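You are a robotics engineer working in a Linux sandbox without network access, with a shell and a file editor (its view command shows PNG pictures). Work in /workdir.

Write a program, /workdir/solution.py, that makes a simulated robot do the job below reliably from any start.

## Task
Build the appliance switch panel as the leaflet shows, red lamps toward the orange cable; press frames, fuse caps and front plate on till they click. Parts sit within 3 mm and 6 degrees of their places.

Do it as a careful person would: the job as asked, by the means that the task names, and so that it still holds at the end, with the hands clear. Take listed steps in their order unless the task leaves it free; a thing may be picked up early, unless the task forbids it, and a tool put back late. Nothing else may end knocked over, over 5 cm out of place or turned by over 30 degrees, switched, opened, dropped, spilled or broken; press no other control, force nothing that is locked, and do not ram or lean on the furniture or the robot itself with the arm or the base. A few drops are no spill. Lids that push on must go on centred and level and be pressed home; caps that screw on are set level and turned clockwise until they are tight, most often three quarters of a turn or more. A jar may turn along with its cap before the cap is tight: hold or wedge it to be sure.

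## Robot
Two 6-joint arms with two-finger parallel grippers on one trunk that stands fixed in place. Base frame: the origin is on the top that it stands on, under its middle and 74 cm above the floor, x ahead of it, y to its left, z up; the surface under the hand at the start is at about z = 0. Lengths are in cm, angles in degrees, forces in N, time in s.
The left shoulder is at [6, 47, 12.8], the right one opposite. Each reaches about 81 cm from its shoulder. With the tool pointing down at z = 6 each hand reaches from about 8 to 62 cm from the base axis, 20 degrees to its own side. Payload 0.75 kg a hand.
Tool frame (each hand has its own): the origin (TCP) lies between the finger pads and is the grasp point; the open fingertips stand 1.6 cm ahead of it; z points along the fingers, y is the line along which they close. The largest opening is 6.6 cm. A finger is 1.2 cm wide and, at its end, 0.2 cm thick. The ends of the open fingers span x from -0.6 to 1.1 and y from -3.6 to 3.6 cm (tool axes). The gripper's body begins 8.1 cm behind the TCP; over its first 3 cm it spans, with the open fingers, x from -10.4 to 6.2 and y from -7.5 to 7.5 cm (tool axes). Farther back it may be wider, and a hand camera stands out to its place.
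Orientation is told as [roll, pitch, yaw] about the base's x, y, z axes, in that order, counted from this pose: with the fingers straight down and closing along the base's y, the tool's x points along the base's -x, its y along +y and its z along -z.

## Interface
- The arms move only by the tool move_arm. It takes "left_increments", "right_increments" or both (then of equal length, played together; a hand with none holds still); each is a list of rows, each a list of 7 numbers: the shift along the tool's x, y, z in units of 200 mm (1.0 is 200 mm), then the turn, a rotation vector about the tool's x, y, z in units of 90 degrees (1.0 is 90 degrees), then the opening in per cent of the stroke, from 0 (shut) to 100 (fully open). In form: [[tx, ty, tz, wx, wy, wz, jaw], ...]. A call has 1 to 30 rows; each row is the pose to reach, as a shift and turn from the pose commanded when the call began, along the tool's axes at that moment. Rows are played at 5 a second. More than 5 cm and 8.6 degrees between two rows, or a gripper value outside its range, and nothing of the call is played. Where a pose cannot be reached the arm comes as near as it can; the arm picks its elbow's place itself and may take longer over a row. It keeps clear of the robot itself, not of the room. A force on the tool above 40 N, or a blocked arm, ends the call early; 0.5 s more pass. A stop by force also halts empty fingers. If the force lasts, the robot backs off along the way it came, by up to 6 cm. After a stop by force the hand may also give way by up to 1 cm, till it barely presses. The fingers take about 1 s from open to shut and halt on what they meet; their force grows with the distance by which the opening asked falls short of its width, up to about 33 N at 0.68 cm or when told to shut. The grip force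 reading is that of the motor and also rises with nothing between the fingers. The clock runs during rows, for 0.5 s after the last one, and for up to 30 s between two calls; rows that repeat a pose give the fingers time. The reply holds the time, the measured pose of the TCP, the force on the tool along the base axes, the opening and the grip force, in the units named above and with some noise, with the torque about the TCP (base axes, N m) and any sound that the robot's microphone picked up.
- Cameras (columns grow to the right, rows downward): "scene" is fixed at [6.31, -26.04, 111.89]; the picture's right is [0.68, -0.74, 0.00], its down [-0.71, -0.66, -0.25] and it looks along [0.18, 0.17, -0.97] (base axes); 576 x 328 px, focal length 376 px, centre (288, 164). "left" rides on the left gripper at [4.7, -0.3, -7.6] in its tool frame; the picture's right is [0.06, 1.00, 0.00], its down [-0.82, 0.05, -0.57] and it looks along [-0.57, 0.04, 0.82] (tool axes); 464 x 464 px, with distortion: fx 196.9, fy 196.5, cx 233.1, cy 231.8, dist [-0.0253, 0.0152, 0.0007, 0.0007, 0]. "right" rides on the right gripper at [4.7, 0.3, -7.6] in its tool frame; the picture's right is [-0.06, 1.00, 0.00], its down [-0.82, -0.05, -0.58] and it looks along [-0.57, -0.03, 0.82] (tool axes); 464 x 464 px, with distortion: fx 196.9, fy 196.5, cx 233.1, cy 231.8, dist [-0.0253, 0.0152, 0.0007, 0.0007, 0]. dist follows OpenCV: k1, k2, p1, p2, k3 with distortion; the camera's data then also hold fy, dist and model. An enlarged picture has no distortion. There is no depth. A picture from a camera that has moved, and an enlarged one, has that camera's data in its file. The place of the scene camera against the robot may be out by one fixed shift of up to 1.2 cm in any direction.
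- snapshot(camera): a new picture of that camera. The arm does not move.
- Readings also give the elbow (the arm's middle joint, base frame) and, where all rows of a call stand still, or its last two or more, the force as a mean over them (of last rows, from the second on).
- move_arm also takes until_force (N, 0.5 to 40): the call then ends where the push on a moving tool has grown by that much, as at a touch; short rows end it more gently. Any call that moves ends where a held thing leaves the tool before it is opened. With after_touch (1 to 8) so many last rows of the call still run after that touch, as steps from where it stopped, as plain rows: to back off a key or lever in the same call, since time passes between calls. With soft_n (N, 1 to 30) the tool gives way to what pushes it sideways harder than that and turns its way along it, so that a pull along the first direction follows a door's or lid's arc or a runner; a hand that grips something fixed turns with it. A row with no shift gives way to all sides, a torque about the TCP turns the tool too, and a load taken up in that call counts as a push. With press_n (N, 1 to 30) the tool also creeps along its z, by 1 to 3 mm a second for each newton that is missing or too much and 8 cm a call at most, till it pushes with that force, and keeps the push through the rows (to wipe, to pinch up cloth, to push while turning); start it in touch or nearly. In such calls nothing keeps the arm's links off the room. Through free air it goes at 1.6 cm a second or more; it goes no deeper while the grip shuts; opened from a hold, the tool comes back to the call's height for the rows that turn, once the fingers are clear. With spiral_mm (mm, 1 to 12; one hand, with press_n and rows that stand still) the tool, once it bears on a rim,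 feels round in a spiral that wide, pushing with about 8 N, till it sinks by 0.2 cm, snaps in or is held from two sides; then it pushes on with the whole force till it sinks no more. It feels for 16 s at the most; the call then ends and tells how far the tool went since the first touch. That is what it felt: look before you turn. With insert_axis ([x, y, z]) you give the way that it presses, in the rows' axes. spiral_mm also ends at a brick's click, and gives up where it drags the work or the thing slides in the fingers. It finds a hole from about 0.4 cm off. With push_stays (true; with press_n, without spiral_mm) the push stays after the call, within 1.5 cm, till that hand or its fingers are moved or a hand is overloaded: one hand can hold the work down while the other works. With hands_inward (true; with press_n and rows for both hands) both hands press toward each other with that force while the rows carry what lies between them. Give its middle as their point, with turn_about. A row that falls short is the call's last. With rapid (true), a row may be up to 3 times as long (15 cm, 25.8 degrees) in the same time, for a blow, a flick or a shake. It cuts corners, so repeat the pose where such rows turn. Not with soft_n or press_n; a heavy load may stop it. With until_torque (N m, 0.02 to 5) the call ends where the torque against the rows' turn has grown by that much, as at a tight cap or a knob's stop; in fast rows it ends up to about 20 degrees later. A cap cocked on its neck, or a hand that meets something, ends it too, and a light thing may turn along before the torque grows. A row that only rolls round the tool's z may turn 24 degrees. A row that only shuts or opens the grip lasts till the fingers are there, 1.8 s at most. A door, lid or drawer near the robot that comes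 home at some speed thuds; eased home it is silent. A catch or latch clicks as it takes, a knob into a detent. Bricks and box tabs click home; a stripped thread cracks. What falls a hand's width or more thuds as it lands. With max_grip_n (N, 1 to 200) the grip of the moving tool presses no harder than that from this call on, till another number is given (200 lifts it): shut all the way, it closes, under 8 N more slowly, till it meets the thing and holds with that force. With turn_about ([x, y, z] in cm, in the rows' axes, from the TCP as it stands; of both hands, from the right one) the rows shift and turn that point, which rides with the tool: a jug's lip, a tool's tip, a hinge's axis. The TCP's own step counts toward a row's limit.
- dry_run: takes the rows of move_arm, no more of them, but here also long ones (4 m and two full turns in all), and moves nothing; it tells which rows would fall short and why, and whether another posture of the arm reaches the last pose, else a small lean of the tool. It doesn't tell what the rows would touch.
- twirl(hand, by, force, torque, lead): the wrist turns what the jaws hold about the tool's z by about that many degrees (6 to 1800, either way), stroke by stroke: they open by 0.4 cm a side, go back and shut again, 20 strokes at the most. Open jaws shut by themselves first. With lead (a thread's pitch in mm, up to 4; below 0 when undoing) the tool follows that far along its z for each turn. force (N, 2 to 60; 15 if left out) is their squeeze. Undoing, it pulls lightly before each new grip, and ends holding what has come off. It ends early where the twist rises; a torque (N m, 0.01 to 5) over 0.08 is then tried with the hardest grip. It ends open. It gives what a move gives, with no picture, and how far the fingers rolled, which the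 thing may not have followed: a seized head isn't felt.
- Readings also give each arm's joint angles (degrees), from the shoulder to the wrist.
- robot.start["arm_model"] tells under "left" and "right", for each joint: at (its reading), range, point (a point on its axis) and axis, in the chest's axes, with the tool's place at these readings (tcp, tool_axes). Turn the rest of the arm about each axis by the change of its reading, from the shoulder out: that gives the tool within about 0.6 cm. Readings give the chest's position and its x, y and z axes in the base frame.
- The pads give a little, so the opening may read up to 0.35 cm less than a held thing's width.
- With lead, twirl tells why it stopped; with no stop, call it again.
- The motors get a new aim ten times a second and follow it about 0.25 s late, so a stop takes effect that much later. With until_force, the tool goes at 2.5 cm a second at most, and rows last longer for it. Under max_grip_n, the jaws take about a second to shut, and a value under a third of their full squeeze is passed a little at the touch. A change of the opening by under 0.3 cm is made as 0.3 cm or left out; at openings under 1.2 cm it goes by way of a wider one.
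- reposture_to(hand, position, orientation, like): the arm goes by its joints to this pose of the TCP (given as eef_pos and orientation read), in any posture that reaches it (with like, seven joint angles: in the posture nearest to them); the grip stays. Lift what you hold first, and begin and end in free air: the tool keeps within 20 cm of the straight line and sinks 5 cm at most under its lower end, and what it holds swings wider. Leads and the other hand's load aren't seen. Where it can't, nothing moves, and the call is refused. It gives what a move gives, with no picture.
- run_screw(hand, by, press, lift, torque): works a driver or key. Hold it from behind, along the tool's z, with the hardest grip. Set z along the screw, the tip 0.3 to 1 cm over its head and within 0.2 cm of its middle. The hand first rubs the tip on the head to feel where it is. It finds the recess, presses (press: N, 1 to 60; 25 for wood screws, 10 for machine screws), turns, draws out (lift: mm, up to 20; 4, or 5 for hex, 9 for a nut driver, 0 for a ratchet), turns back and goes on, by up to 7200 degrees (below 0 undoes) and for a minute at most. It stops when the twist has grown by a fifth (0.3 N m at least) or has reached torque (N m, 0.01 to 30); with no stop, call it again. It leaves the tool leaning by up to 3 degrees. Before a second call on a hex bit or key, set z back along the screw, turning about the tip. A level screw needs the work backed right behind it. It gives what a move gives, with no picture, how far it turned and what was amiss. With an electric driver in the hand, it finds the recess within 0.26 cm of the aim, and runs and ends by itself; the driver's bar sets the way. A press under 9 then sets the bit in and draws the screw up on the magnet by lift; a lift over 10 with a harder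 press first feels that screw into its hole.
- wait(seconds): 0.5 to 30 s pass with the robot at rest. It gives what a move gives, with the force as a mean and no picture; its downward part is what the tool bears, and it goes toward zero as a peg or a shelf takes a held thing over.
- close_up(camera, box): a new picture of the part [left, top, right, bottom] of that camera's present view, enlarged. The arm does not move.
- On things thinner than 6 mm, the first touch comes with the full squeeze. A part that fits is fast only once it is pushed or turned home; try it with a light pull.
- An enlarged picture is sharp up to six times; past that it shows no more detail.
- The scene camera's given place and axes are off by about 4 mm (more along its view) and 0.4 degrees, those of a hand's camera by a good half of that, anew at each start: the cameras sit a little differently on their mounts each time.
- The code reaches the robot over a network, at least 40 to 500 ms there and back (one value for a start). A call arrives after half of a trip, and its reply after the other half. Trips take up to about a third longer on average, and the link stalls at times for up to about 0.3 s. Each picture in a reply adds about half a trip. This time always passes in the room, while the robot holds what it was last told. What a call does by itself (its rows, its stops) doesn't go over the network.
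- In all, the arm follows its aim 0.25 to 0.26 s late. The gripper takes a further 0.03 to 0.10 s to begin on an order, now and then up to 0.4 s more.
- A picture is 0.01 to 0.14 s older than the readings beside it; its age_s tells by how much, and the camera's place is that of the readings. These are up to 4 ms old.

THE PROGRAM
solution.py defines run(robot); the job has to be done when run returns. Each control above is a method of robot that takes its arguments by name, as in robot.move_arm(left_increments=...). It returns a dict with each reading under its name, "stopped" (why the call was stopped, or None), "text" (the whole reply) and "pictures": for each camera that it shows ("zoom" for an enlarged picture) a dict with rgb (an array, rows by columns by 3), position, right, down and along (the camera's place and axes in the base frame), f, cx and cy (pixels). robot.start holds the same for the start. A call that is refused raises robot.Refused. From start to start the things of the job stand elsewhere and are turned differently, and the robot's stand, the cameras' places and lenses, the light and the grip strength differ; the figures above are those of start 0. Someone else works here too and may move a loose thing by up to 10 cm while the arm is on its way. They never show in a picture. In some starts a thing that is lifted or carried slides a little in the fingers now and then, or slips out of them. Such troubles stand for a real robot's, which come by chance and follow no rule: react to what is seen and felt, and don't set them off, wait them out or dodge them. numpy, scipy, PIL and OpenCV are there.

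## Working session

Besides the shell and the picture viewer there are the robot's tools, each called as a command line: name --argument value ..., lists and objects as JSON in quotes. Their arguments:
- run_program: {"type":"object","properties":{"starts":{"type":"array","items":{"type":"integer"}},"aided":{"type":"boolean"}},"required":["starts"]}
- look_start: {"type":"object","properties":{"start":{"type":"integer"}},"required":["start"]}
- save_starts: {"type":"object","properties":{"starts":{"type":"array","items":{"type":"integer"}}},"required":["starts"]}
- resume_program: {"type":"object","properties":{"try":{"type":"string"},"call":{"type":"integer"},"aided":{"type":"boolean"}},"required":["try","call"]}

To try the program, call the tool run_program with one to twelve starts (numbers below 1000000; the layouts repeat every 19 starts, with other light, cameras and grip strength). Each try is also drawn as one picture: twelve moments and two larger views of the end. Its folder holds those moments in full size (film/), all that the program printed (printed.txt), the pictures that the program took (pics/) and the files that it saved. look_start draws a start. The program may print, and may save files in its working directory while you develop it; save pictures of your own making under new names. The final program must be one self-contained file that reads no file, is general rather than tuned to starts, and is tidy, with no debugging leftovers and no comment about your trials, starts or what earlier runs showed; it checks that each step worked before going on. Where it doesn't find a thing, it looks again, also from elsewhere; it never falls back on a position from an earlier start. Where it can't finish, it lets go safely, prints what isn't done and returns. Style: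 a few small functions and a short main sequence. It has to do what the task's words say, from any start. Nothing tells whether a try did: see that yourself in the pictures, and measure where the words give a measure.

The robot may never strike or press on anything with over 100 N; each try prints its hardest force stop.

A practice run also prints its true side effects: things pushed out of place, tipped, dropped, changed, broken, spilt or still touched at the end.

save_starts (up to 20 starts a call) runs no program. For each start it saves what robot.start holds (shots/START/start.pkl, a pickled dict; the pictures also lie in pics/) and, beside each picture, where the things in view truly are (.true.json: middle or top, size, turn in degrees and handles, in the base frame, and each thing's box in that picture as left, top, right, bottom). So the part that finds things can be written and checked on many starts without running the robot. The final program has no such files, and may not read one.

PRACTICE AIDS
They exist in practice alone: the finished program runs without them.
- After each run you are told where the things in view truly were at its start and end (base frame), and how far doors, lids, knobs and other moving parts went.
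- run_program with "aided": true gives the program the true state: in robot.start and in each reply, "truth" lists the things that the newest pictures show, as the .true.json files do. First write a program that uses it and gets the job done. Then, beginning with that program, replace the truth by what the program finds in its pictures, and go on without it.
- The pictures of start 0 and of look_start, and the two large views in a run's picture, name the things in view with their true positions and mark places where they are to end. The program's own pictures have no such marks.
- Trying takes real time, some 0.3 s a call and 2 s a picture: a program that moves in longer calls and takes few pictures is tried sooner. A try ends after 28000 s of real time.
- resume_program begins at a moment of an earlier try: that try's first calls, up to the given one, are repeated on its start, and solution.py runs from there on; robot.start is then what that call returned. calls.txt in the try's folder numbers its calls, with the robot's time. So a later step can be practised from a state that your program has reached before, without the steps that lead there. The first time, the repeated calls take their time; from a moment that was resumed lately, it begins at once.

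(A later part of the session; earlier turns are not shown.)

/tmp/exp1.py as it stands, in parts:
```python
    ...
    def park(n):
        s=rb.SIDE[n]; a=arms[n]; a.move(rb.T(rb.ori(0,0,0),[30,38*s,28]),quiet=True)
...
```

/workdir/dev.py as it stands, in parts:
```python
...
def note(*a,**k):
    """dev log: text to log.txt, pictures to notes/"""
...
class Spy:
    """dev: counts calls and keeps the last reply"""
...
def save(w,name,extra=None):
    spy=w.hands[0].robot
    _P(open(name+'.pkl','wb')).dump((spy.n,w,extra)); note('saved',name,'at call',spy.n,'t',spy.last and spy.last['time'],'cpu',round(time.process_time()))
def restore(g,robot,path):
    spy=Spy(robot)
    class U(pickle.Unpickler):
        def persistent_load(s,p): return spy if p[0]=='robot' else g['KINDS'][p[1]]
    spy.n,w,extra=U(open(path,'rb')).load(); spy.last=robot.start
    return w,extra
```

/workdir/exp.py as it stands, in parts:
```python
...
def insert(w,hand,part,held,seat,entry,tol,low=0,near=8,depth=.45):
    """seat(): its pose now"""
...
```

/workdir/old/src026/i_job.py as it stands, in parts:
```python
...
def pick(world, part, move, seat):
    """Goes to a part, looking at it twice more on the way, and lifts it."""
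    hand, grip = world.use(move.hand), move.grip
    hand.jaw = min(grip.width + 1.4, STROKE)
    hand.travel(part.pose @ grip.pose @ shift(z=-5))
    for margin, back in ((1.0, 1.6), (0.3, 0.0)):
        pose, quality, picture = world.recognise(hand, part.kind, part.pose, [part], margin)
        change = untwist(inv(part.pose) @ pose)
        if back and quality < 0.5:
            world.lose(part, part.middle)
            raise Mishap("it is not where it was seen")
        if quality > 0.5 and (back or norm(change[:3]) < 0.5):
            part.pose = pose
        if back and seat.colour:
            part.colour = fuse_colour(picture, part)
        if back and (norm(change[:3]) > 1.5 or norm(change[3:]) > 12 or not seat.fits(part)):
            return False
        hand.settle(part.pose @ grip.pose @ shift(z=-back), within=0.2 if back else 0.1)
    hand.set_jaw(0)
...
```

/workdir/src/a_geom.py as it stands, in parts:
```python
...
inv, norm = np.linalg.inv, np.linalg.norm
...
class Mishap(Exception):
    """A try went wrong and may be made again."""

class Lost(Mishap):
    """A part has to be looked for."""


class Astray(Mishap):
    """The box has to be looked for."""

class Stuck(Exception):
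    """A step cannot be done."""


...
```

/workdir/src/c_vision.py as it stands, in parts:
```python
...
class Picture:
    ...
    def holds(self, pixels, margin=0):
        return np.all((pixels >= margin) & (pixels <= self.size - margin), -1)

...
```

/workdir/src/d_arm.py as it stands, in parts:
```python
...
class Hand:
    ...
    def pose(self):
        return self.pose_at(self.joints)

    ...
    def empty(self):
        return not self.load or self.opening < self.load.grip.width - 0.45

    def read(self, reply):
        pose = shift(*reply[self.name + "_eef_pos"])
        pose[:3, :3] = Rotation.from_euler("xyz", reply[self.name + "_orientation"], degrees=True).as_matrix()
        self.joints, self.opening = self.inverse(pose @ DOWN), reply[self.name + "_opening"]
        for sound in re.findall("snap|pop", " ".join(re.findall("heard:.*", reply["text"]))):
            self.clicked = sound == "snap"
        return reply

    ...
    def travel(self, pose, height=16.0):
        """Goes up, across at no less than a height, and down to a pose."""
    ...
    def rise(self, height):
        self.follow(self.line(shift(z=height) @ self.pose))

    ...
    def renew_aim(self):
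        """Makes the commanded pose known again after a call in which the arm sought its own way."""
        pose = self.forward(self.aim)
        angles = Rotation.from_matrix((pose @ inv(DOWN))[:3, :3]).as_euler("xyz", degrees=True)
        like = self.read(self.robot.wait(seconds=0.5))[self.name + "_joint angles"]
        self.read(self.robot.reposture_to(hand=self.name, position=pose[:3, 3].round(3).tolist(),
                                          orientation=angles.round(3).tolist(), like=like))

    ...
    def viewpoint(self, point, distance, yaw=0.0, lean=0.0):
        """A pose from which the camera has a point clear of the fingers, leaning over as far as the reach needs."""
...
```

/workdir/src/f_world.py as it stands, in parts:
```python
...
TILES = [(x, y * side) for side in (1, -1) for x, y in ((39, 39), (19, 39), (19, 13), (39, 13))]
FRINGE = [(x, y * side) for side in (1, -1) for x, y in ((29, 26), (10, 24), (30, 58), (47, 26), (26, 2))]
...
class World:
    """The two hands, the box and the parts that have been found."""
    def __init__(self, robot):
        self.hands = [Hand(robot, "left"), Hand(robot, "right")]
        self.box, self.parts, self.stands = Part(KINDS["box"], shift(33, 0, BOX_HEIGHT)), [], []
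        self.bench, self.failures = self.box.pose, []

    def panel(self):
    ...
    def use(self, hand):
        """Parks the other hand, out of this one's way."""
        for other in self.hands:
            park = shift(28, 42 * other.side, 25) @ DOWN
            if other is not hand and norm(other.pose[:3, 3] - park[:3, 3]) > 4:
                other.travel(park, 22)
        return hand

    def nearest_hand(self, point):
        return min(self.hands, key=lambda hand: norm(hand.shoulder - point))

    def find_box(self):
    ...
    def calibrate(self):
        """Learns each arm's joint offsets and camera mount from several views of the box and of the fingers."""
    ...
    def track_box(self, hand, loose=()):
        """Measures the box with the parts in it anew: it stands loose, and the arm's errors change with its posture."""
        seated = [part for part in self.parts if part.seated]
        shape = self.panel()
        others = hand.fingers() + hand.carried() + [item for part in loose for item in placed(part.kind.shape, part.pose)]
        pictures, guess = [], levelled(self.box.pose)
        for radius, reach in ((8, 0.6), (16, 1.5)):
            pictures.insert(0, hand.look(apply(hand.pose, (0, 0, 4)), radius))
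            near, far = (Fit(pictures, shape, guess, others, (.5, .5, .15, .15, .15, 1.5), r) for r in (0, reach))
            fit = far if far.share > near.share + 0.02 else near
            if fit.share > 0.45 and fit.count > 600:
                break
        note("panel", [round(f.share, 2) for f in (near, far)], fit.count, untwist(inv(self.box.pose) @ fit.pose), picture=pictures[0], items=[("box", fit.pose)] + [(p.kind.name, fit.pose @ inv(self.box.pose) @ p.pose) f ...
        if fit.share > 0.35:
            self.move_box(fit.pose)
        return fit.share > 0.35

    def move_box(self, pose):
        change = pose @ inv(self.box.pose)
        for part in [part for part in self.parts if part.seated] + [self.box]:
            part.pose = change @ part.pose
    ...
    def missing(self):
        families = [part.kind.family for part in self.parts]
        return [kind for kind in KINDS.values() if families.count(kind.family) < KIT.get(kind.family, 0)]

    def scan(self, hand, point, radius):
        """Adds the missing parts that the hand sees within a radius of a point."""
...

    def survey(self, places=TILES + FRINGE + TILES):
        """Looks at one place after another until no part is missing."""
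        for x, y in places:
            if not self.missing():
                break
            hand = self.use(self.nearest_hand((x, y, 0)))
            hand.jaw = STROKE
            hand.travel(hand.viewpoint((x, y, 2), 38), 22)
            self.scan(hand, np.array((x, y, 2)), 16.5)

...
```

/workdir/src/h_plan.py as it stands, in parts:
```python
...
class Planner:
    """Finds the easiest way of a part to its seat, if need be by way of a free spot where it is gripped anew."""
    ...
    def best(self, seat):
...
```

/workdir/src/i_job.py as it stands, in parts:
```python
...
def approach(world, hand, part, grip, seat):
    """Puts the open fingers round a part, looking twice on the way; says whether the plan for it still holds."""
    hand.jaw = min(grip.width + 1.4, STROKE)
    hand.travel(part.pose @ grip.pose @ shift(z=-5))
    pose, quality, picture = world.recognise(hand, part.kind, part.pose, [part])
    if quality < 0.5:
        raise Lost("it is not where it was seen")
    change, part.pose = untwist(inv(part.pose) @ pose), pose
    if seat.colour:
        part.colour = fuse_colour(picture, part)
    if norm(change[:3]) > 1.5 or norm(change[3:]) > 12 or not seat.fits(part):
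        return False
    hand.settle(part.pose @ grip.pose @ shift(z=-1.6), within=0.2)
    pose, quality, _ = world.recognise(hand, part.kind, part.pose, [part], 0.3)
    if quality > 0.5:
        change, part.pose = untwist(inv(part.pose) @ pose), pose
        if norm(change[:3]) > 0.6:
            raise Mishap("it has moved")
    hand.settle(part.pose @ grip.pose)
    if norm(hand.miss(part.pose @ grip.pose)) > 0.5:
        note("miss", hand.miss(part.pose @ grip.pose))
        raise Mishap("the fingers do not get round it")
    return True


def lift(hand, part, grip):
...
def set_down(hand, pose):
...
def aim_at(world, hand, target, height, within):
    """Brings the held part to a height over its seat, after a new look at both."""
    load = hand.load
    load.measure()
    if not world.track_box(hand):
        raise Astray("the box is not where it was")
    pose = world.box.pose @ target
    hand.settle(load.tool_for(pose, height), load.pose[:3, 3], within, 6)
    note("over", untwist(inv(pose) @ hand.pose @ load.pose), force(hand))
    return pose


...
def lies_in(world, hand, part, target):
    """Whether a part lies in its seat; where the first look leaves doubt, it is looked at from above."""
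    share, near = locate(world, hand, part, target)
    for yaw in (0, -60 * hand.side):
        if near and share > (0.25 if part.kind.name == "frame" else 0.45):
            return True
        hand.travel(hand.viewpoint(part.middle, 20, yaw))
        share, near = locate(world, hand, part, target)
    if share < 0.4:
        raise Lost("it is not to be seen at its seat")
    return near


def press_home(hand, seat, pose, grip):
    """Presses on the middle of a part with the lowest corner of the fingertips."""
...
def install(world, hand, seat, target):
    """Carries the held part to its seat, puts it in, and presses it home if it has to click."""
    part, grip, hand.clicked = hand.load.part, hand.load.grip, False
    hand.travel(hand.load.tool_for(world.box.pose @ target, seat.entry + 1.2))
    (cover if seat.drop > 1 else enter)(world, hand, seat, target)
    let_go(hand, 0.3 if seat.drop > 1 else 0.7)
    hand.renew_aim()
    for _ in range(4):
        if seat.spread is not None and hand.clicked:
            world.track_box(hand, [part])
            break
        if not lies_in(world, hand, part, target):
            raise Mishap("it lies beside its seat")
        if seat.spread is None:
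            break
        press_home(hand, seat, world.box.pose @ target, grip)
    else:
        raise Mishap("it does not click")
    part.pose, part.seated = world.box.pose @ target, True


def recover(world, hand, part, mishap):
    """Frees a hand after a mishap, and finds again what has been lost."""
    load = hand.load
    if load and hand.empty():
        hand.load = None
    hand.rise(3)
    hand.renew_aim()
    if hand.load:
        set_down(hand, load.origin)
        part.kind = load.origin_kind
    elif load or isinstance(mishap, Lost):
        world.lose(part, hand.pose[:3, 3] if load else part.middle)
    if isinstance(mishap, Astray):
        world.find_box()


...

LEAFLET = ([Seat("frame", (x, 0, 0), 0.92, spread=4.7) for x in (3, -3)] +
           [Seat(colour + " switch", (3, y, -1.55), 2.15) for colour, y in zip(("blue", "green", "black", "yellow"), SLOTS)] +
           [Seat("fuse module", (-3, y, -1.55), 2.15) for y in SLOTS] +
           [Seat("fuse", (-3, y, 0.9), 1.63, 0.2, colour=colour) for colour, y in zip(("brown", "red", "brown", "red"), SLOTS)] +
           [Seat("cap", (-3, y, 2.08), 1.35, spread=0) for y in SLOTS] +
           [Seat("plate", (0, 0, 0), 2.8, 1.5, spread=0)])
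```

```bash
cd /workdir && cat > /tmp/ed.py <<'E'
def sub(f,a,b,n=1):
    f='/workdir/src/'+f if '/' not in f else f
    s=open(f).read(); assert s.count(a)>=1,(f,a); assert n!=1 or s.count(a)==1,(f,a,s.count(a)); open(f,'w').write(s.replace(a,b))
def between(f,a,b,new):
    f='/workdir/src/'+f
    s=open(f).read(); i=s.index(a); j=s.index(b,i+1) if b else len(s); open(f,'w').write(s[:i]+new+s[j:])
E
python3 - <<'E'
import sys; sys.path.insert(0,'/tmp')
from ed import *
between('a_geom.py','class Lost(','class Stuck(','')
f='f_world.py'
sub(f,'''        self.bench, self.failures = self.box.pose, []
''','''        self.bench, self.box_seen = self.box.pose, False
        self.busy, self.failures, self.hint = self.hands[0], [], None
''')
sub(f,'''            if other is not hand and norm(other.pose[:3, 3] - park[:3, 3]) > 4:
                other.travel(park, 22)
        return hand
''','''            if other is not hand and norm(other.pose[:3, 3] - park[:3, 3]) > 4:
                self.busy = other
                other.travel(park, 22)
        self.busy = hand or self.busy
        return hand
''')
sub(f,'''        if fit.share > 0.35:
            self.move_box(fit.pose)
        return fit.share > 0.35

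    def move_box(self, pose):
        change = pose @ inv(self.box.pose)
''','''        self.box_seen = False
        if fit.share > 0.35:
            self.move_box(fit.pose)

    def move_box(self, pose):
        change, self.box_seen = pose @ inv(self.box.pose), True
''')
between(f,'    def survey(','KIT = ','''    def survey(self):
        """Looks at one place after another until no part is missing."""
        places = TILES + FRINGE
        if self.hint is not None:
            places = [self.hint] + sorted(places, key=lambda place: norm(place - self.hint))
        for x, y in places:
            if not self.missing():
                break
            hand = self.use(self.nearest_hand((x, y, 0)))
            hand.jaw = STROKE
            hand.travel(hand.viewpoint((x, y, 2), 38), 22)
            self.scan(hand, np.array((x, y, 2)), 16.5)

    def lose(self, part, near):
        """Gives up the place of a part; it will be looked for near a point first."""
        self.parts.remove(part)
        self.hint = near[:2]


''')
f='i_job.py'
sub(f,'''        raise Lost("it is not where it was seen")''','''        world.lose(part, part.middle)
        raise Mishap("it is not where it was seen")''')
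sub(f,'''        raise Lost("it is not to be seen at its seat")''','''        world.lose(part, part.middle)''')
sub(f,'''    return near


def press_home''','''    return near and share >= 0.4


def press_home''')
sub(f,'"it lies beside its seat"','"it does not lie in its seat"')
sub(f,'''    if not world.track_box(hand):
        raise Astray(''','''    world.track_box(hand)
    if not world.box_seen:
        raise Mishap(''')
between(f,'def recover(','LEAFLET =','''def free_hand(world):
    """Lifts the busy hand clear after a mishap and puts back what it still holds."""
    hand, load = world.busy, world.busy.load
    if load and hand.empty():
        hand.load = None
        world.lose(load.part, hand.pose[:3, 3])
    hand.rise(3)
    hand.renew_aim()
    if hand.load:
        set_down(hand, load.origin)
        load.part.kind = load.origin_kind


def choose(world, seat):
    """The nearest part for a seat that a hand can take, and the move to make with it."""
    for _ in range(2):
        for part in sorted(filter(seat.fits, world.parts), key=lambda part: norm(part.middle - world.box.middle)):
            if move := Planner(world, part).best(seat):
                return part, move
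        world.failures.clear()
        world.survey()
    raise Stuck("no part for it could be found and reached")


def carry(world, seat):
    """Makes one move with a part for a seat; says whether the seat is filled by it."""
    part, move = choose(world, seat)
    hand = world.use(move.hand)
    note("PLAN", seat.name, part.middle, move.hand.name, move.grip.tilt, move.grip.width, move.cost, move.final, move.target[:3, 3])
    world.failures.append((part.kind, part.middle, hand, move.grip))
    if approach(world, hand, part, move.grip, seat):
        lift(hand, part, move.grip)
        if move.final:
            install(world, hand, seat, move.target)
        else:
            set_down(hand, move.target)
    world.failures.pop()
    return part.seated


def fill(world, seat):
    """Brings a fitting part to a seat, and starts afresh after each mishap."""
    troubled = False
    for _ in range(14):
        try:
            if troubled:
                free_hand(world)
                if not world.box_seen:
                    world.find_box()
                world.survey()
                troubled = False
            if carry(world, seat):
                return
        except Mishap as mishap:
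            note("MISHAP", mishap)
            troubled = True
    raise Stuck("it failed too often")


''')
E
cat > solution.py <<'E'
import sys; sys.path.insert(0,'/workdir')
import os; os.environ['OMP_NUM_THREADS']='1'; os.environ['OPENBLAS_NUM_THREADS']='1'
from dev import *
g=load(); globals().update({k:v for k,v in g.items() if k[0]!='_'}); cv2.setNumThreads(1)
import traceback
RESUME=open('/workdir/resume.txt').read().split()
def run(robot):
    try:
        if RESUME: w,first=restore(g,robot,'/workdir/runs/'+RESUME[0])
        else:
            w,first=World(Spy(robot)),0; w.find_box(); w.calibrate(); w.survey(); note('missing',[k.name for k in w.missing()])
        if os.path.exists('/workdir/hook.py'): exec(open('/workdir/hook.py').read(),dict(g,g=g,w=w))
        try:
            for k in range(first,len(LEAFLET)):
                save(w,f's{k}',k); fill(w,LEAFLET[k])
            save(w,'end',len(LEAFLET)); note('DONE')
        except Stuck as e:
            note('STUCK',LEAFLET[k].name,e); free_hand(w)
        w.use(None)
    except Exception:
        note('CRASH',traceback.format_exc()); print('crash',traceback.format_exc()[-200:])
E
cat resume.txt; python3 -c "
from dev import *
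g=load()"; cat fake.py | head -50
```

```text
"""dev: a kinematic stand-in for the robot, to catch slips of the pen before a real try"""
import pickle, numpy as np
from scipy.spatial.transform import Rotation as Rot
R0=np.diag([-1.,1,-1])
class Fake:
    class Refused(Exception): pass
    def __init__(s,st=2):
        s.start=pickle.load(open(f'/workdir/shots/{st}/start.pkl','rb')); s.P={}; s.op={}; s.t=0
        for n in('left','right'):
            M=np.eye(4); M[:3,:3]=Rot.from_euler('xyz',s.start[n+'_orientation'],degrees=True).as_matrix()@R0; M[:3,3]=s.start[n+'_eef_pos']; s.P[n]=M; s.op[n]=6.6
    def reply(s):
        r=dict(stopped=None,text='',time=s.t)
        for n,M in s.P.items():
            r[n+'_eef_pos']=list(M[:3,3]); r[n+'_orientation']=list(Rot.from_matrix(M[:3,:3]@R0).as_euler('xyz',degrees=True)); r[n+'_opening']=s.op[n]
            r[n+'_contact_force']=r[n+'_mean force']=[0,0,0]; r[n+'_grasp_force']=0
        return r
    def move_arm(s,**k):
        for n in s.P:
            rows=k.get(n+'_increments')
            if not rows: continue
            assert len(rows)<=30; last=np.eye(4)
            for r in rows:
                D=np.eye(4); D[:3,3]=np.array(r[:3])*20; D[:3,:3]=Rot.from_rotvec(np.array(r[3:6])*np.pi/2).as_matrix(); E=np.linalg.inv(last)@D; last=D
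                assert np.linalg.norm(E[:3,3])<5 and np.degrees(Rot.from_matrix(E[:3,:3]).magnitude())<8.6 and 0<=r[6]<=100
            s.P[n]=s.P[n]@D; s.op[n]=r[6]*.066; s.t+=len(rows)*.2+.5
        return s.reply()
    def wait(s,seconds): return s.reply()
    def close_up(s,camera,box):
        assert 0<=box[0]<box[2]<=464 and 0<=box[1]<box[3]<=464,box
        sg=1 if camera=='left' else -1
        return dict(pictures=dict(zoom=dict(rgb=np.zeros((464,464,3),np.uint8),f=400,cx=232,cy=232,position=(s.P[camera]@[4.7,-.3*sg,-7.6,1])[:3])))
```

run_program --starts '[19,20,21,22,23,25,27,30,33,35,36,37]' --aided true

```text
start 19: the program ran to its end; ended at 950 s after 605 calls; force stops 0; side effects: none; picture: runs/027_start19/film.png
truly, at the start (base frame, cm): fridge switch module middle [24.0, 22.5, 3.1], turned -33.0 degrees; fuse module middle [34.3, -24.0, 3.3], turned -86.0 degrees; cartridge fuse middle [23.0, -25.1, 2.5], turned -90.0 degrees; hood switch module middle [28.0, 5.9, 3.1], turned -122.0 degrees; fuse module middle [31.2, -49.8, 3.3], turned -121.0 degrees; cartridge fuse middle [23.0, -32.3, 2.5], turned -90.0 degrees; washer switch module middle [14.9, -5.2, 1.9], turned 76.0 degrees; fuse module middle [34.5, -29.1, 3.3], turned -72.0 degrees; cartridge fuse middle [23.0, -28.7, 2.5], turned -90.0 degrees; hob switch module middle [21.6, 33.1, 3.1], turned 55.0 degrees; fuse module middle [47.5, -32.2, 3.3], turned 89.0 degrees; cartridge fuse middle [23.0, -35.9, 2.5], turned -90.0 degrees; grid frame middle [45.5, 12.0, 2.3], turned -90.0 degrees; grid frame middle [36.7, 12.0, 2.3], turned -90.0 degrees; fuse cap middle [27.7, -24.0, 2.1], turned -90.0 degrees; fuse cap middle [27.7, -29.2, 2.1], turned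 -90.0 degrees
truly, at the end (base frame, cm): fridge switch module middle [36.6, -5.4, 6.9], turned -90.0 degrees; fuse module middle [30.6, -5.3, 7.1], turned -90.0 degrees; hood switch module middle [36.6, -7.9, 6.9], turned -89.0 degrees; fuse module middle [30.6, -13.1, 7.1], turned -90.0 degrees; washer switch module middle [36.6, -10.5, 6.9], turned -90.0 degrees; fuse module middle [30.6, -7.9, 7.1], turned -90.0 degrees; hob switch module middle [36.6, -13.0, 6.9], turned -89.0 degrees; fuse module middle [30.6, -10.4, 7.1], turned 90.0 degrees; cartridge fuse middle [23.0, -35.9, 2.5], turned -90.0 degrees; grid frame middle [30.6, -9.2, 6.9], turned -90.0 degrees; grid frame middle [36.6, -9.2, 6.9], turned -89.0 degrees; fuse cap middle [27.7, -24.0, 2.1], turned -90.0 degrees; fuse cap middle [27.7, -29.2, 2.1], turned -90.0 degrees; fuse cap middle [27.7, -34.4, 2.1], turned -90.0 degrees; fuse cap middle [27.7, -39.6, 2.1], turned -90.0 degrees; front plate middle [45.5, -42.5, 3.9], turned -90.0 degrees

start 20: the program ran to its end; ended at 1091 s after 678 calls; force stops 0; side effects: none; picture: runs/027_start20/film.png
truly, at the start (base frame, cm): fridge switch module middle [14.1, -5.8, 1.9], turned 131.0 degrees; fuse module middle [34.3, -14.0, 3.3], turned -86.0 degrees; hood switch module middle [24.8, 28.1, 3.1], turned -105.0 degrees; fuse module middle [33.6, -25.5, 3.3], turned -49.0 degrees; washer switch module middle [22.9, 17.2, 3.1], turned -27.0 degrees; fuse module middle [44.0, -22.5, 3.3], turned 93.0 degrees; hob switch module middle [29.4, 41.9, 3.1], turned 30.0 degrees; fuse module middle [33.5, -36.6, 3.3], turned -65.0 degrees; grid frame middle [45.5, 22.0, 2.3], turned -90.0 degrees; grid frame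 middle [36.7, 22.0, 2.3], turned -90.0 degrees; fuse cap middle [27.7, -14.0, 2.1], turned -90.0 degrees; fuse cap middle [27.7, -19.2, 2.1], turned -90.0 degrees; fuse cap middle [27.7, -24.4, 2.1], turned -90.0 degrees; fuse cap middle [27.7, -29.6, 2.1], turned -90.0 degrees; front plate middle [45.5, -32.5, 3.9], turned -90.0 degrees; switch box middle [34.5, 1.0, 4.3], turned -90.0 degrees
truly, at the end (base frame, cm): fridge switch module middle [36.7, 4.8, 6.9], turned -90.0 degrees; fuse module middle [30.6, 4.8, 7.1], turned 90.0 degrees; hood switch module middle [36.6, 2.3, 6.9], turned -90.0 degrees; fuse module middle [30.6, -0.3, 7.1], turned -90.0 degrees; washer switch module middle [36.6, -0.2, 6.9], turned -90.0 degrees; fuse module middle [30.6, 2.3, 7.1], turned 90.0 degrees; hob switch module middle [36.6, -2.8, 6.9], turned -90.0 degrees; fuse module middle [30.6, -2.8, 7.1], turned -89.0 degrees; grid frame middle [30.6, 1.0, 6.9], turned -90.0 degrees; grid frame middle [36.6, 1.0, 6.9], turned 89.0 degrees; fuse cap middle [30.6, 4.8, 9.6], turned 168.0 degrees; fuse cap middle [30.6, 2.3, 9.6], turned 27.0 degrees; fuse cap middle [30.6, -0.3, 9.6], turned 168.0 degrees; fuse cap middle [30.6, -2.8, 9.6], turned -119.0 degrees; front plate middle [33.6, 1.0, 7.2], turned -89.0 degrees

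start 21: the program ran to its end; ended at 1058 s after 655 calls; force stops 0; side effects: none; picture: runs/027_start21/film.png
truly, at the start (base frame, cm): fridge switch module middle [16.4, 15.3, 1.9], turned 75.0 degrees; fuse module middle [37.1, -22.0, 3.3], turned 102.0 degrees; cartridge fuse middle [23.0, -15.1, 2.5], turned -90.0 degrees; hood switch module middle [14.8, 33.7, 1.2], turned -147.0 degrees; fuse module middle [45.9, -21.7, 3.3], turned 72.0 degrees; cartridge fuse middle [23.0, -22.3, 2.5], turned -90.0 degrees; washer switch module middle [26.9, 36.7, 3.1], turned -77.0 degrees; fuse module middle [30.6, -39.3, 3.3], turned 77.0 degrees; cartridge fuse middle [23.0, -18.7, 2.5], turned -90.0 degrees; hob switch module middle [27.5, 22.8, 3.1], turned -77.0 degrees; fuse module middle [34.7, -32.3, 3.3], turned -171.0 degrees; cartridge fuse middle [23.0, -25.9, 2.5], turned -90.0 degrees; grid frame middle [45.5, 22.0, 2.3], turned -90.0 degrees; grid frame middle [36.7, 22.0, 2.3], turned -90.0 degrees; fuse cap middle [27.7, -14.0, 2.1], turned -90.0 degrees; fuse cap middle [27.7, -19.2, 2.1], turned -90.0 degrees
truly, at the end (base frame, cm): fridge switch module middle [36.8, 4.6, 6.9], turned -91.0 degrees; fuse module middle [30.7, 4.6, 7.1], turned -90.0 degrees; cartridge fuse middle [30.7, 4.6, 8.8], turned -20.0 degrees; hood switch module middle [36.7, 2.1, 6.9], turned -91.0 degrees; fuse module middle [30.6, 2.2, 7.1], turned -91.0 degrees; washer switch module middle [36.7, -0.5, 6.9], turned -90.0 degrees; fuse module middle [30.6, -2.9, 7.1], turned -90.0 degrees; hob switch module middle [36.6, -3.0, 6.9], turned -90.0 degrees; fuse module middle [30.6, -0.4, 7.1], turned -90.0 degrees; grid frame middle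 [30.7, 0.9, 6.9], turned -90.0 degrees; grid frame middle [36.7, 0.8, 6.9], turned 89.0 degrees; fuse cap middle [30.7, 4.6, 9.6], turned 169.0 degrees; fuse cap middle [30.6, 2.2, 9.6], turned 9.0 degrees; fuse cap middle [30.6, -0.4, 9.6], turned 53.0 degrees; fuse cap middle [30.6, -2.9, 9.6], turned 52.0 degrees; front plate middle [33.7, 0.9, 7.2], turned -91.0 degrees

start 22: the program ran to its end; ended at 1011 s after 683 calls; force stops 0; side effects: none; picture: runs/027_start22/film.png
truly, at the start (base frame, cm): fridge switch module middle [20.2, 12.9, 3.1], turned 158.0 degrees; fuse module middle [34.3, -14.0, 3.3], turned -86.0 degrees; cartridge fuse middle [23.0, -15.1, 2.5], turned -90.0 degrees; hood switch module middle [20.5, 28.4, 3.1], turned 91.0 degrees; fuse module middle [36.2, -19.6, 3.3], turned -113.0 degrees; washer switch module middle [13.7, 6.0, 1.9], turned -71.0 degrees; fuse module middle [31.1, -40.3, 3.3], turned 50.0 degrees; hob switch module middle [24.7, 19.0, 3.1], turned 82.0 degrees; fuse module middle [32.3, -30.2, 3.3], turned 15.0 degrees; grid frame middle [45.5, 22.0, 2.3], turned -90.0 degrees; grid frame middle [36.7, 22.0, 2.3], turned -90.0 degrees; fuse cap middle [27.7, -14.0, 2.1], turned -90.0 degrees; fuse cap middle [27.7, -19.2, 2.1], turned -90.0 degrees; fuse cap middle [27.7, -24.4, 2.1], turned -90.0 degrees; fuse cap middle [27.7, -29.6, 2.1], turned -90.0 degrees; front plate middle [45.5, -32.5, 3.9], turned -90.0 degrees
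truly, at the end (base frame, cm): fridge switch module middle [36.6, 4.9, 6.9], turned -90.0 degrees; fuse module middle [30.6, 4.9, 7.1], turned -90.0 degrees; cartridge fuse middle [30.6, 4.9, 8.8], turned 37.0 degrees; hood switch module middle [36.6, 2.4, 6.9], turned -90.0 degrees; fuse module middle [30.5, 2.4, 7.1], turned 90.0 degrees; washer switch module middle [36.5, -0.2, 6.9], turned -90.0 degrees; fuse module middle [30.6, -2.7, 7.1], turned 90.0 degrees; hob switch module middle [36.6, -2.7, 6.9], turned -90.0 degrees; fuse module middle [30.5, -0.2, 7.1], turned 90.0 degrees; grid frame middle [30.6, 1.1, 6.9], turned -90.0 degrees; grid frame middle [36.6, 1.1, 6.9], turned 90.0 degrees; fuse cap middle [30.6, 4.9, 9.6], turned -179.0 degrees; fuse cap middle [30.5, 2.4, 9.6], turned 24.0 degrees; fuse cap middle [30.5, -0.2, 9.6], turned 56.0 degrees; fuse cap middle [30.6, -2.7, 9.6], turned 66.0 degrees; front plate middle [33.6, 1.1, 7.2], turned -90.0 degrees

start 23: the program ran to its end; ended at 998 s after 697 calls; force stops 0; side effects: none; picture: runs/027_start23/film.png
truly, at the start (base frame, cm): fridge switch module middle [17.2, 25.3, 2.4], turned -63.0 degrees; fuse module middle [34.3, -9.0, 3.3], turned -86.0 degrees; cartridge fuse middle [23.0, -10.1, 2.5], turned -90.0 degrees; hood switch module middle [15.5, 11.8, 1.2], turned -156.0 degrees; fuse module middle [35.7, -14.8, 3.3], turned -116.0 degrees; cartridge fuse middle [23.0, -17.3, 2.5], turned -90.0 degrees; washer switch module middle [16.3, -6.5, 1.9], turned -62.0 degrees; fuse module middle [32.2, -24.0, 3.3], turned 170.0 degrees; cartridge fuse middle [23.0, -13.7, 2.5], turned -90.0 degrees; hob switch module middle [20.1, 33.7, 3.1],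 turned -86.0 degrees; fuse module middle [32.5, -34.4, 3.3], turned 145.0 degrees; cartridge fuse middle [23.0, -20.9, 2.5], turned -90.0 degrees; grid frame middle [45.5, 27.0, 2.3], turned -90.0 degrees; grid frame middle [36.7, 27.0, 2.3], turned -90.0 degrees; fuse cap middle [27.7, -9.0, 2.1], turned -90.0 degrees; fuse cap middle [27.7, -14.2, 2.1], turned -90.0 degrees
truly, at the end (base frame, cm): fridge switch module middle [36.6, 10.1, 6.9], turned -90.0 degrees; fuse module middle [30.6, 10.1, 7.1], turned -91.0 degrees; hood switch module middle [36.6, 7.6, 6.9], turned -90.0 degrees; fuse module middle [30.6, 7.6, 7.1], turned 90.0 degrees; washer switch module middle [36.5, 5.1, 6.9], turned -90.0 degrees; fuse module middle [30.5, 5.0, 7.1], turned 89.0 degrees; hob switch module middle [36.6, 2.5, 6.9], turned -90.0 degrees; fuse module middle [30.5, 2.5, 7.1], turned 89.0 degrees; grid frame middle [30.6, 6.3, 6.9], turned -91.0 degrees; grid frame middle [36.6, 6.3, 6.9], turned 89.0 degrees; fuse cap middle [30.6, 10.1, 9.6], turned -49.0 degrees; fuse cap middle [30.6, 7.6, 9.6], turned 15.0 degrees; fuse cap middle [30.5, 5.0, 9.6], turned 17.0 degrees; fuse cap middle [30.5, 2.5, 9.6], turned -106.0 degrees; front plate middle [33.6, 6.3, 7.2], turned -90.0 degrees; switch box middle [34.6, 6.3, 4.3], turned -90.0 degrees

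start 25: the program ran to its end; ended at 1145 s after 653 calls; force stops 0; side effects: none; picture: runs/027_start25/film.png
truly, at the start (base frame, cm): fridge switch module middle [15.0, 14.2, 1.9], turned 4.0 degrees; fuse module middle [34.3, -9.0, 3.3], turned -86.0 degrees; cartridge fuse middle [23.0, -10.1, 2.5], turned -90.0 degrees; hood switch module middle [26.8, 42.8, 3.1], turned -141.0 degrees; fuse module middle [33.9, -14.6, 3.3], turned -89.0 degrees; cartridge fuse middle [23.0, -17.3, 2.5], turned -90.0 degrees; washer switch module middle [17.4, 26.5, 2.4], turned 106.0 degrees; fuse module middle [34.3, -20.2, 3.3], turned -92.0 degrees; cartridge fuse middle [23.0, -13.7, 2.5], turned -90.0 degrees; hob switch module middle [15.7, 7.9, 1.2], turned 150.0 degrees; fuse module middle [33.5, -29.8, 3.3], turned 62.0 degrees; cartridge fuse middle [23.0, -20.9, 2.5], turned -90.0 degrees; grid frame middle [45.5, 27.0, 2.3], turned -90.0 degrees; grid frame middle [36.7, 27.0, 2.3], turned -90.0 degrees; fuse cap middle [27.7, -9.0, 2.1], turned -90.0 degrees; fuse cap middle [27.7, -14.2, 2.1], turned -90.0 degrees
truly, at the end (base frame, cm): fridge switch module middle [36.8, 10.0, 6.9], turned -91.0 degrees; fuse module middle [30.8, 10.0, 7.1], turned -91.0 degrees; hood switch module middle [36.8, 7.4, 6.9], turned -90.0 degrees; fuse module middle [30.7, 7.4, 7.1], turned 89.0 degrees; washer switch module middle [36.7, 4.9, 6.9], turned -91.0 degrees; fuse module middle [30.7, 4.9, 7.1], turned 90.0 degrees; hob switch module middle [36.6, 2.4, 6.9], turned -90.0 degrees; fuse module middle [30.7, 2.3, 7.1], turned -91.0 degrees; grid frame middle [30.7, 6.2, 6.9], turned 90.0 degrees; grid frame middle [36.7, 6.2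, 6.9], turned -91.0 degrees; fuse cap middle [30.8, 10.0, 9.6], turned 148.0 degrees; fuse cap middle [30.7, 7.4, 9.6], turned 168.0 degrees; fuse cap middle [30.7, 4.9, 9.6], turned 22.0 degrees; fuse cap middle [30.7, 2.3, 9.6], turned 52.0 degrees; front plate middle [33.7, 6.2, 7.2], turned -91.0 degrees; switch box middle [34.7, 6.2, 4.3], turned -90.0 degrees

start 27: the program ran to its end; ended at 1182 s after 752 calls; force stops 0; side effects: none; picture: runs/027_start27/film.png
truly, at the start (base frame, cm): fridge switch module middle [26.6, 30.4, 3.1], turned -80.0 degrees; fuse module middle [33.5, -18.5, 3.3], turned -149.0 degrees; cartridge fuse middle [23.0, -15.1, 2.5], turned -90.0 degrees; hood switch module middle [19.9, 11.5, 3.1], turned -60.0 degrees; fuse module middle [31.2, -36.6, 3.3], turned 115.0 degrees; cartridge fuse middle [23.0, -22.3, 2.5], turned -90.0 degrees; washer switch module middle [16.5, 26.8, 1.2], turned 167.0 degrees; fuse module middle [34.3, -25.2, 3.3], turned -92.0 degrees; cartridge fuse middle [23.0, -18.7, 2.5], turned -90.0 degrees; hob switch module middle [19.7, 1.0, 3.1], turned 58.0 degrees; fuse module middle [33.9, -30.8, 3.3], turned -95.0 degrees; cartridge fuse middle [23.0, -25.9, 2.5], turned -90.0 degrees; grid frame middle [45.5, 22.0, 2.3], turned -90.0 degrees; grid frame middle [36.7, 22.0, 2.3], turned -90.0 degrees; fuse cap middle [27.7, -14.0, 2.1], turned -90.0 degrees; fuse cap middle [27.7, -19.2, 2.1], turned -90.0 degrees
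truly, at the end (base frame, cm): fridge switch module middle [36.6, 4.9, 6.9], turned -91.0 degrees; fuse module middle [30.6, 4.9, 7.1], turned 90.0 degrees; hood switch module middle [36.7, 2.3, 6.9], turned -90.0 degrees; fuse module middle [30.5, -2.8, 7.1], turned 90.0 degrees; washer switch module middle [36.6, -0.2, 6.9], turned -90.0 degrees; fuse module middle [30.6, 2.4, 7.1], turned 90.0 degrees; hob switch module middle [36.6, -2.7, 6.9], turned -90.0 degrees; fuse module middle [30.6, -0.2, 7.1], turned -90.0 degrees; grid frame middle [30.6, 1.1, 6.9], turned -90.0 degrees; grid frame middle [36.6, 1.1, 6.9], turned 90.0 degrees; fuse cap middle [30.6, 4.9, 9.6], turned 142.0 degrees; fuse cap middle [30.6, 2.4, 9.6], turned 165.0 degrees; fuse cap middle [30.6, -0.2, 9.6], turned 62.0 degrees; fuse cap middle [30.5, -2.8, 9.6], turned 59.0 degrees; front plate middle [33.6, 1.1, 7.2], turned -90.0 degrees

start 30: the program ran to its end; ended at 1140 s after 711 calls; force stops 0; side effects: none; picture: runs/027_start30/film.png
truly, at the start (base frame, cm): fridge switch module middle [15.7, 0.4, 1.9], turned -18.0 degrees; fuse module middle [34.3, -24.0, 3.3], turned -86.0 degrees; cartridge fuse middle [23.0, -25.1, 2.5], turned -90.0 degrees; hood switch module middle [26.5, 9.1, 3.1], turned -130.0 degrees; fuse module middle [43.7, -31.4, 3.3], turned -117.0 degrees; cartridge fuse middle [23.0, -32.3, 2.5], turned -90.0 degrees; washer switch module middle [16.1, 11.9, 1.9], turned 166.0 degrees; fuse module middle [30.5, -49.9, 3.3], turned 69.0 degrees; cartridge fuse middle [23.0, -28.7, 2.5], turned -90.0 degrees; hob switch module middle [17.6, 27.2, 2.4], turned 84.0 degrees; fuse module middle [34.1, -43.0, 3.3], turned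 -95.0 degrees; cartridge fuse middle [23.0, -35.9, 2.5], turned -90.0 degrees; grid frame middle [45.5, 12.0, 2.3], turned -90.0 degrees; grid frame middle [36.7, 12.0, 2.3], turned -90.0 degrees; fuse cap middle [27.7, -24.0, 2.1], turned -90.0 degrees; fuse cap middle [27.7, -29.2, 2.1], turned -90.0 degrees
truly, at the end (base frame, cm): fridge switch module middle [36.5, -5.2, 6.9], turned -90.0 degrees; fuse module middle [30.5, -5.2, 7.1], turned -90.0 degrees; hood switch module middle [36.5, -7.8, 6.9], turned -90.0 degrees; fuse module middle [30.5, -7.8, 7.1], turned -90.0 degrees; washer switch module middle [36.5, -10.3, 6.9], turned -90.0 degrees; fuse module middle [30.4, -12.8, 7.1], turned 90.0 degrees; hob switch module middle [36.5, -12.9, 6.9], turned -90.0 degrees; fuse module middle [30.4, -10.3, 7.1], turned -90.0 degrees; grid frame middle [30.5, -9.0, 6.9], turned -90.0 degrees; fuse cap middle [30.5, -5.2, 9.6], turned 15.0 degrees; fuse cap middle [30.5, -7.8, 9.6], turned 44.0 degrees; fuse cap middle [30.4, -10.3, 9.6], turned 58.0 degrees; fuse cap middle [30.4, -12.8, 9.6], turned 83.0 degrees; front plate middle [33.5, -9.0, 7.2], turned -90.0 degrees; switch box middle [34.5, -9.0, 4.3], turned -90.0 degrees; switch kit board middle [35.5, -9.0, 2.1], turned -90.0 degrees

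start 33: the program ran to its end; ended at 1039 s after 689 calls; force stops 0; side effects: none; picture: runs/027_start33/film.png
truly, at the start (base frame, cm): fridge switch module middle [16.0, 22.9, 1.9], turned 111.0 degrees; fuse module middle [34.3, -14.0, 3.3], turned -86.0 degrees; cartridge fuse middle [23.0, -15.1, 2.5], turned -90.0 degrees; hood switch module middle [23.2, 33.0, 3.1], turned -159.0 degrees; fuse module middle [33.9, -19.6, 3.3], turned -89.0 degrees; cartridge fuse middle [23.0, -22.3, 2.5], turned -90.0 degrees; washer switch module middle [28.3, 24.5, 3.1], turned 154.0 degrees; fuse module middle [34.3, -25.2, 3.3], turned -92.0 degrees; cartridge fuse middle [23.0, -18.7, 2.5], turned -90.0 degrees; hob switch module middle [16.2, 7.8, 1.9], turned 101.0 degrees; fuse module middle [49.0, -22.1, 3.3], turned -82.0 degrees; cartridge fuse middle [23.0, -25.9, 2.5], turned -90.0 degrees; grid frame middle [45.5, 22.0, 2.3], turned -90.0 degrees; grid frame middle [36.7, 22.0, 2.3], turned -90.0 degrees; fuse cap middle [26.2, -12.2, 2.1], turned 2.0 degrees; fuse cap middle [27.7, -19.2, 2.1], turned -90.0 degrees
truly, at the end (base frame, cm): fridge switch module middle [36.3, 4.7, 6.9], turned -90.0 degrees; fuse module middle [30.3, 4.7, 7.1], turned 90.0 degrees; hood switch module middle [36.4, 2.1, 6.9], turned -90.0 degrees; fuse module middle [30.3, 2.1, 7.1], turned 90.0 degrees; washer switch module middle [36.3, -0.4, 6.9], turned -90.0 degrees; fuse module middle [30.3, -0.4, 7.1], turned 90.0 degrees; hob switch module middle [36.3, -3.0, 6.9], turned -90.0 degrees; fuse module middle [30.3, -3.0, 7.1], turned 90.0 degrees; grid frame middle [30.3, 0.8, 6.9], turned -90.0 degrees; grid frame middle [36.3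, 0.8, 6.9], turned 90.0 degrees; fuse cap middle [30.3, 4.7, 9.6], turned -82.0 degrees; fuse cap middle [30.3, 2.1, 9.6], turned -138.0 degrees; fuse cap middle [30.3, -0.4, 9.6], turned 66.0 degrees; fuse cap middle [30.3, -3.0, 9.6], turned -139.0 degrees; front plate middle [33.3, 0.8, 7.2], turned -90.0 degrees

start 35: the program ran to its end; ended at 959 s after 711 calls; force stops 0; side effects: none; picture: runs/027_start35/film.png
truly, at the start (base frame, cm): fridge switch module middle [15.4, -6.9, 1.2], turned 29.0 degrees; fuse module middle [45.8, -21.8, 3.3], turned 80.0 degrees; cartridge fuse middle [23.0, -15.1, 2.5], turned -90.0 degrees; hood switch module middle [16.9, 34.3, 1.9], turned 78.0 degrees; fuse module middle [39.8, -21.4, 3.3], turned 0.0 degrees; washer switch module middle [15.7, 9.9, 1.2], turned -35.0 degrees; fuse module middle [34.8, -28.5, 3.3], turned -2.0 degrees; cartridge fuse middle [23.0, -18.7, 2.5], turned -90.0 degrees; hob switch module middle [17.7, 26.9, 2.4], turned -90.0 degrees; fuse module middle [31.1, -37.5, 3.3], turned -158.0 degrees; grid frame middle [45.5, 22.0, 2.3], turned -90.0 degrees; grid frame middle [36.7, 22.0, 2.3], turned -90.0 degrees; fuse cap middle [27.7, -14.0, 2.1], turned -90.0 degrees; fuse cap middle [27.7, -19.2, 2.1], turned -90.0 degrees; fuse cap middle [27.7, -24.4, 2.1], turned -90.0 degrees; fuse cap middle [28.4, -28.0, 2.1], turned 42.0 degrees
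truly, at the end (base frame, cm): fridge switch module middle [36.4, 4.9, 6.9], turned -90.0 degrees; fuse module middle [30.4, 2.4, 7.1], turned 90.0 degrees; cartridge fuse middle [30.4, 4.8, 8.8], turned 24.0 degrees; hood switch module middle [36.4, 2.4, 6.9], turned -90.0 degrees; fuse module middle [30.4, 4.9, 7.1], turned -89.0 degrees; washer switch module middle [36.4, -0.2, 6.9], turned -90.0 degrees; fuse module middle [30.4, -0.2, 7.1], turned 90.0 degrees; cartridge fuse middle [30.4, -0.2, 8.8], turned 12.0 degrees; hob switch module middle [36.4, -2.7, 6.9], turned -90.0 degrees; fuse module middle [30.5, -2.8, 7.1], turned -90.0 degrees; grid frame middle [30.5, 1.1, 6.9], turned -90.0 degrees; grid frame middle [36.5, 1.1, 6.9], turned 90.0 degrees; fuse cap middle [30.4, 4.9, 9.6], turned -168.0 degrees; fuse cap middle [30.4, 2.4, 9.6], turned 166.0 degrees; fuse cap middle [30.4, -0.2, 9.6], turned 52.0 degrees; fuse cap middle [30.5, -2.8, 9.6], turned -145.0 degrees

start 36: the program ran to its end; ended at 923 s after 652 calls; force stops 0; side effects: none; picture: runs/027_start36/film.png
truly, at the start (base frame, cm): fridge switch module middle [16.3, 11.7, 1.9], turned -144.0 degrees; fuse module middle [34.3, -24.0, 3.3], turned -86.0 degrees; cartridge fuse middle [23.0, -25.1, 2.5], turned -90.0 degrees; hood switch module middle [26.7, 28.0, 3.1], turned -35.0 degrees; fuse module middle [35.1, -33.8, 3.3], turned 11.0 degrees; cartridge fuse middle [23.0, -32.3, 2.5], turned -90.0 degrees; washer switch module middle [29.7, 14.0, 3.1], turned 11.0 degrees; fuse module middle [33.5, -48.7, 3.3], turned -87.0 degrees; cartridge fuse middle [23.0, -28.7, 2.5], turned -90.0 degrees; hob switch module middle [15.9, -2.7,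 1.2], turned -55.0 degrees; fuse module middle [32.6, -42.3, 3.3], turned 44.0 degrees; cartridge fuse middle [23.0, -35.9, 2.5], turned -90.0 degrees; grid frame middle [45.5, 12.0, 2.3], turned -90.0 degrees; grid frame middle [36.7, 12.0, 2.3], turned -90.0 degrees; fuse cap middle [27.7, -24.0, 2.1], turned -90.0 degrees; fuse cap middle [27.7, -29.2, 2.1], turned -90.0 degrees
truly, at the end (base frame, cm): fridge switch module middle [36.6, -5.5, 6.9], turned -90.0 degrees; fuse module middle [30.6, -5.4, 7.1], turned -90.0 degrees; hood switch module middle [36.6, -7.9, 6.9], turned -90.0 degrees; fuse module middle [30.6, -7.9, 7.1], turned 90.0 degrees; washer switch module middle [36.6, -10.6, 6.9], turned -90.0 degrees; fuse module middle [30.6, -13.1, 7.1], turned -90.0 degrees; hob switch module middle [36.6, -13.0, 6.9], turned -90.0 degrees; fuse module middle [30.6, -10.5, 7.1], turned 90.0 degrees; grid frame middle [30.6, -9.2, 6.9], turned -90.0 degrees; fuse cap middle [30.6, -5.4, 9.6], turned 145.0 degrees; fuse cap middle [30.6, -7.9, 9.6], turned 47.0 degrees; fuse cap middle [30.6, -10.5, 9.6], turned -45.0 degrees; fuse cap middle [30.6, -13.1, 9.6], turned -14.0 degrees; front plate middle [33.6, -9.2, 7.2], turned -90.0 degrees; switch box middle [34.6, -9.2, 4.3], turned -90.0 degrees; switch kit board middle [35.5, -9.0, 2.1], turned -90.0 degrees

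start 37: the program ran to its end; ended at 972 s after 693 calls; force stops 0; side effects: none; picture: runs/027_start37/film.png
truly, at the start (base frame, cm): fridge switch module middle [15.0, -0.3, 1.9], turned -164.0 degrees; fuse module middle [36.4, -24.6, 3.3], turned -118.0 degrees; cartridge fuse middle [23.0, -25.1, 2.5], turned -90.0 degrees; hood switch module middle [30.0, 30.0, 3.1], turned -11.0 degrees; fuse module middle [33.9, -29.6, 3.3], turned -89.0 degrees; cartridge fuse middle [23.0, -32.3, 2.5], turned -90.0 degrees; washer switch module middle [21.7, 6.8, 3.1], turned 74.0 degrees; fuse module middle [34.3, -35.2, 3.3], turned -92.0 degrees; cartridge fuse middle [23.0, -28.7, 2.5], turned -90.0 degrees; hob switch module middle [14.6, 25.7, 1.2], turned 17.0 degrees; fuse module middle [31.4, -44.7, 3.3], turned -31.0 degrees; cartridge fuse middle [23.0, -35.9, 2.5], turned -90.0 degrees; grid frame middle [45.5, 12.0, 2.3], turned -90.0 degrees; grid frame middle [36.7, 12.0, 2.3], turned -90.0 degrees; fuse cap middle [27.7, -24.0, 2.1], turned -90.0 degrees; fuse cap middle [27.7, -29.2, 2.1], turned -90.0 degrees
truly, at the end (base frame, cm): fridge switch module middle [36.6, -5.3, 6.9], turned -90.0 degrees; fuse module middle [30.5, -5.4, 7.1], turned -90.0 degrees; hood switch module middle [36.6, -7.9, 6.9], turned -89.0 degrees; fuse module middle [30.6, -7.8, 7.1], turned -90.0 degrees; washer switch module middle [36.6, -10.4, 6.9], turned -89.0 degrees; fuse module middle [30.5, -10.4, 7.1], turned -90.0 degrees; hob switch module middle [36.6, -12.9, 6.9], turned -90.0 degrees; fuse module middle [30.6, -12.9, 7.1], turned 90.0 degrees; grid frame middle [30.6, -9.1, 6.9], turned -90.0 degrees; grid frame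 middle [36.6, -9.1, 6.9], turned -90.0 degrees; fuse cap middle [30.5, -5.4, 9.6], turned 30.0 degrees; fuse cap middle [30.6, -7.8, 9.6], turned -107.0 degrees; fuse cap middle [30.5, -10.4, 9.6], turned 43.0 degrees; fuse cap middle [30.6, -12.9, 9.6], turned -143.0 degrees; front plate middle [33.6, -9.1, 7.2], turned -90.0 degrees; switch box middle [34.6, -9.1, 4.3], turned -90.0 degrees
```

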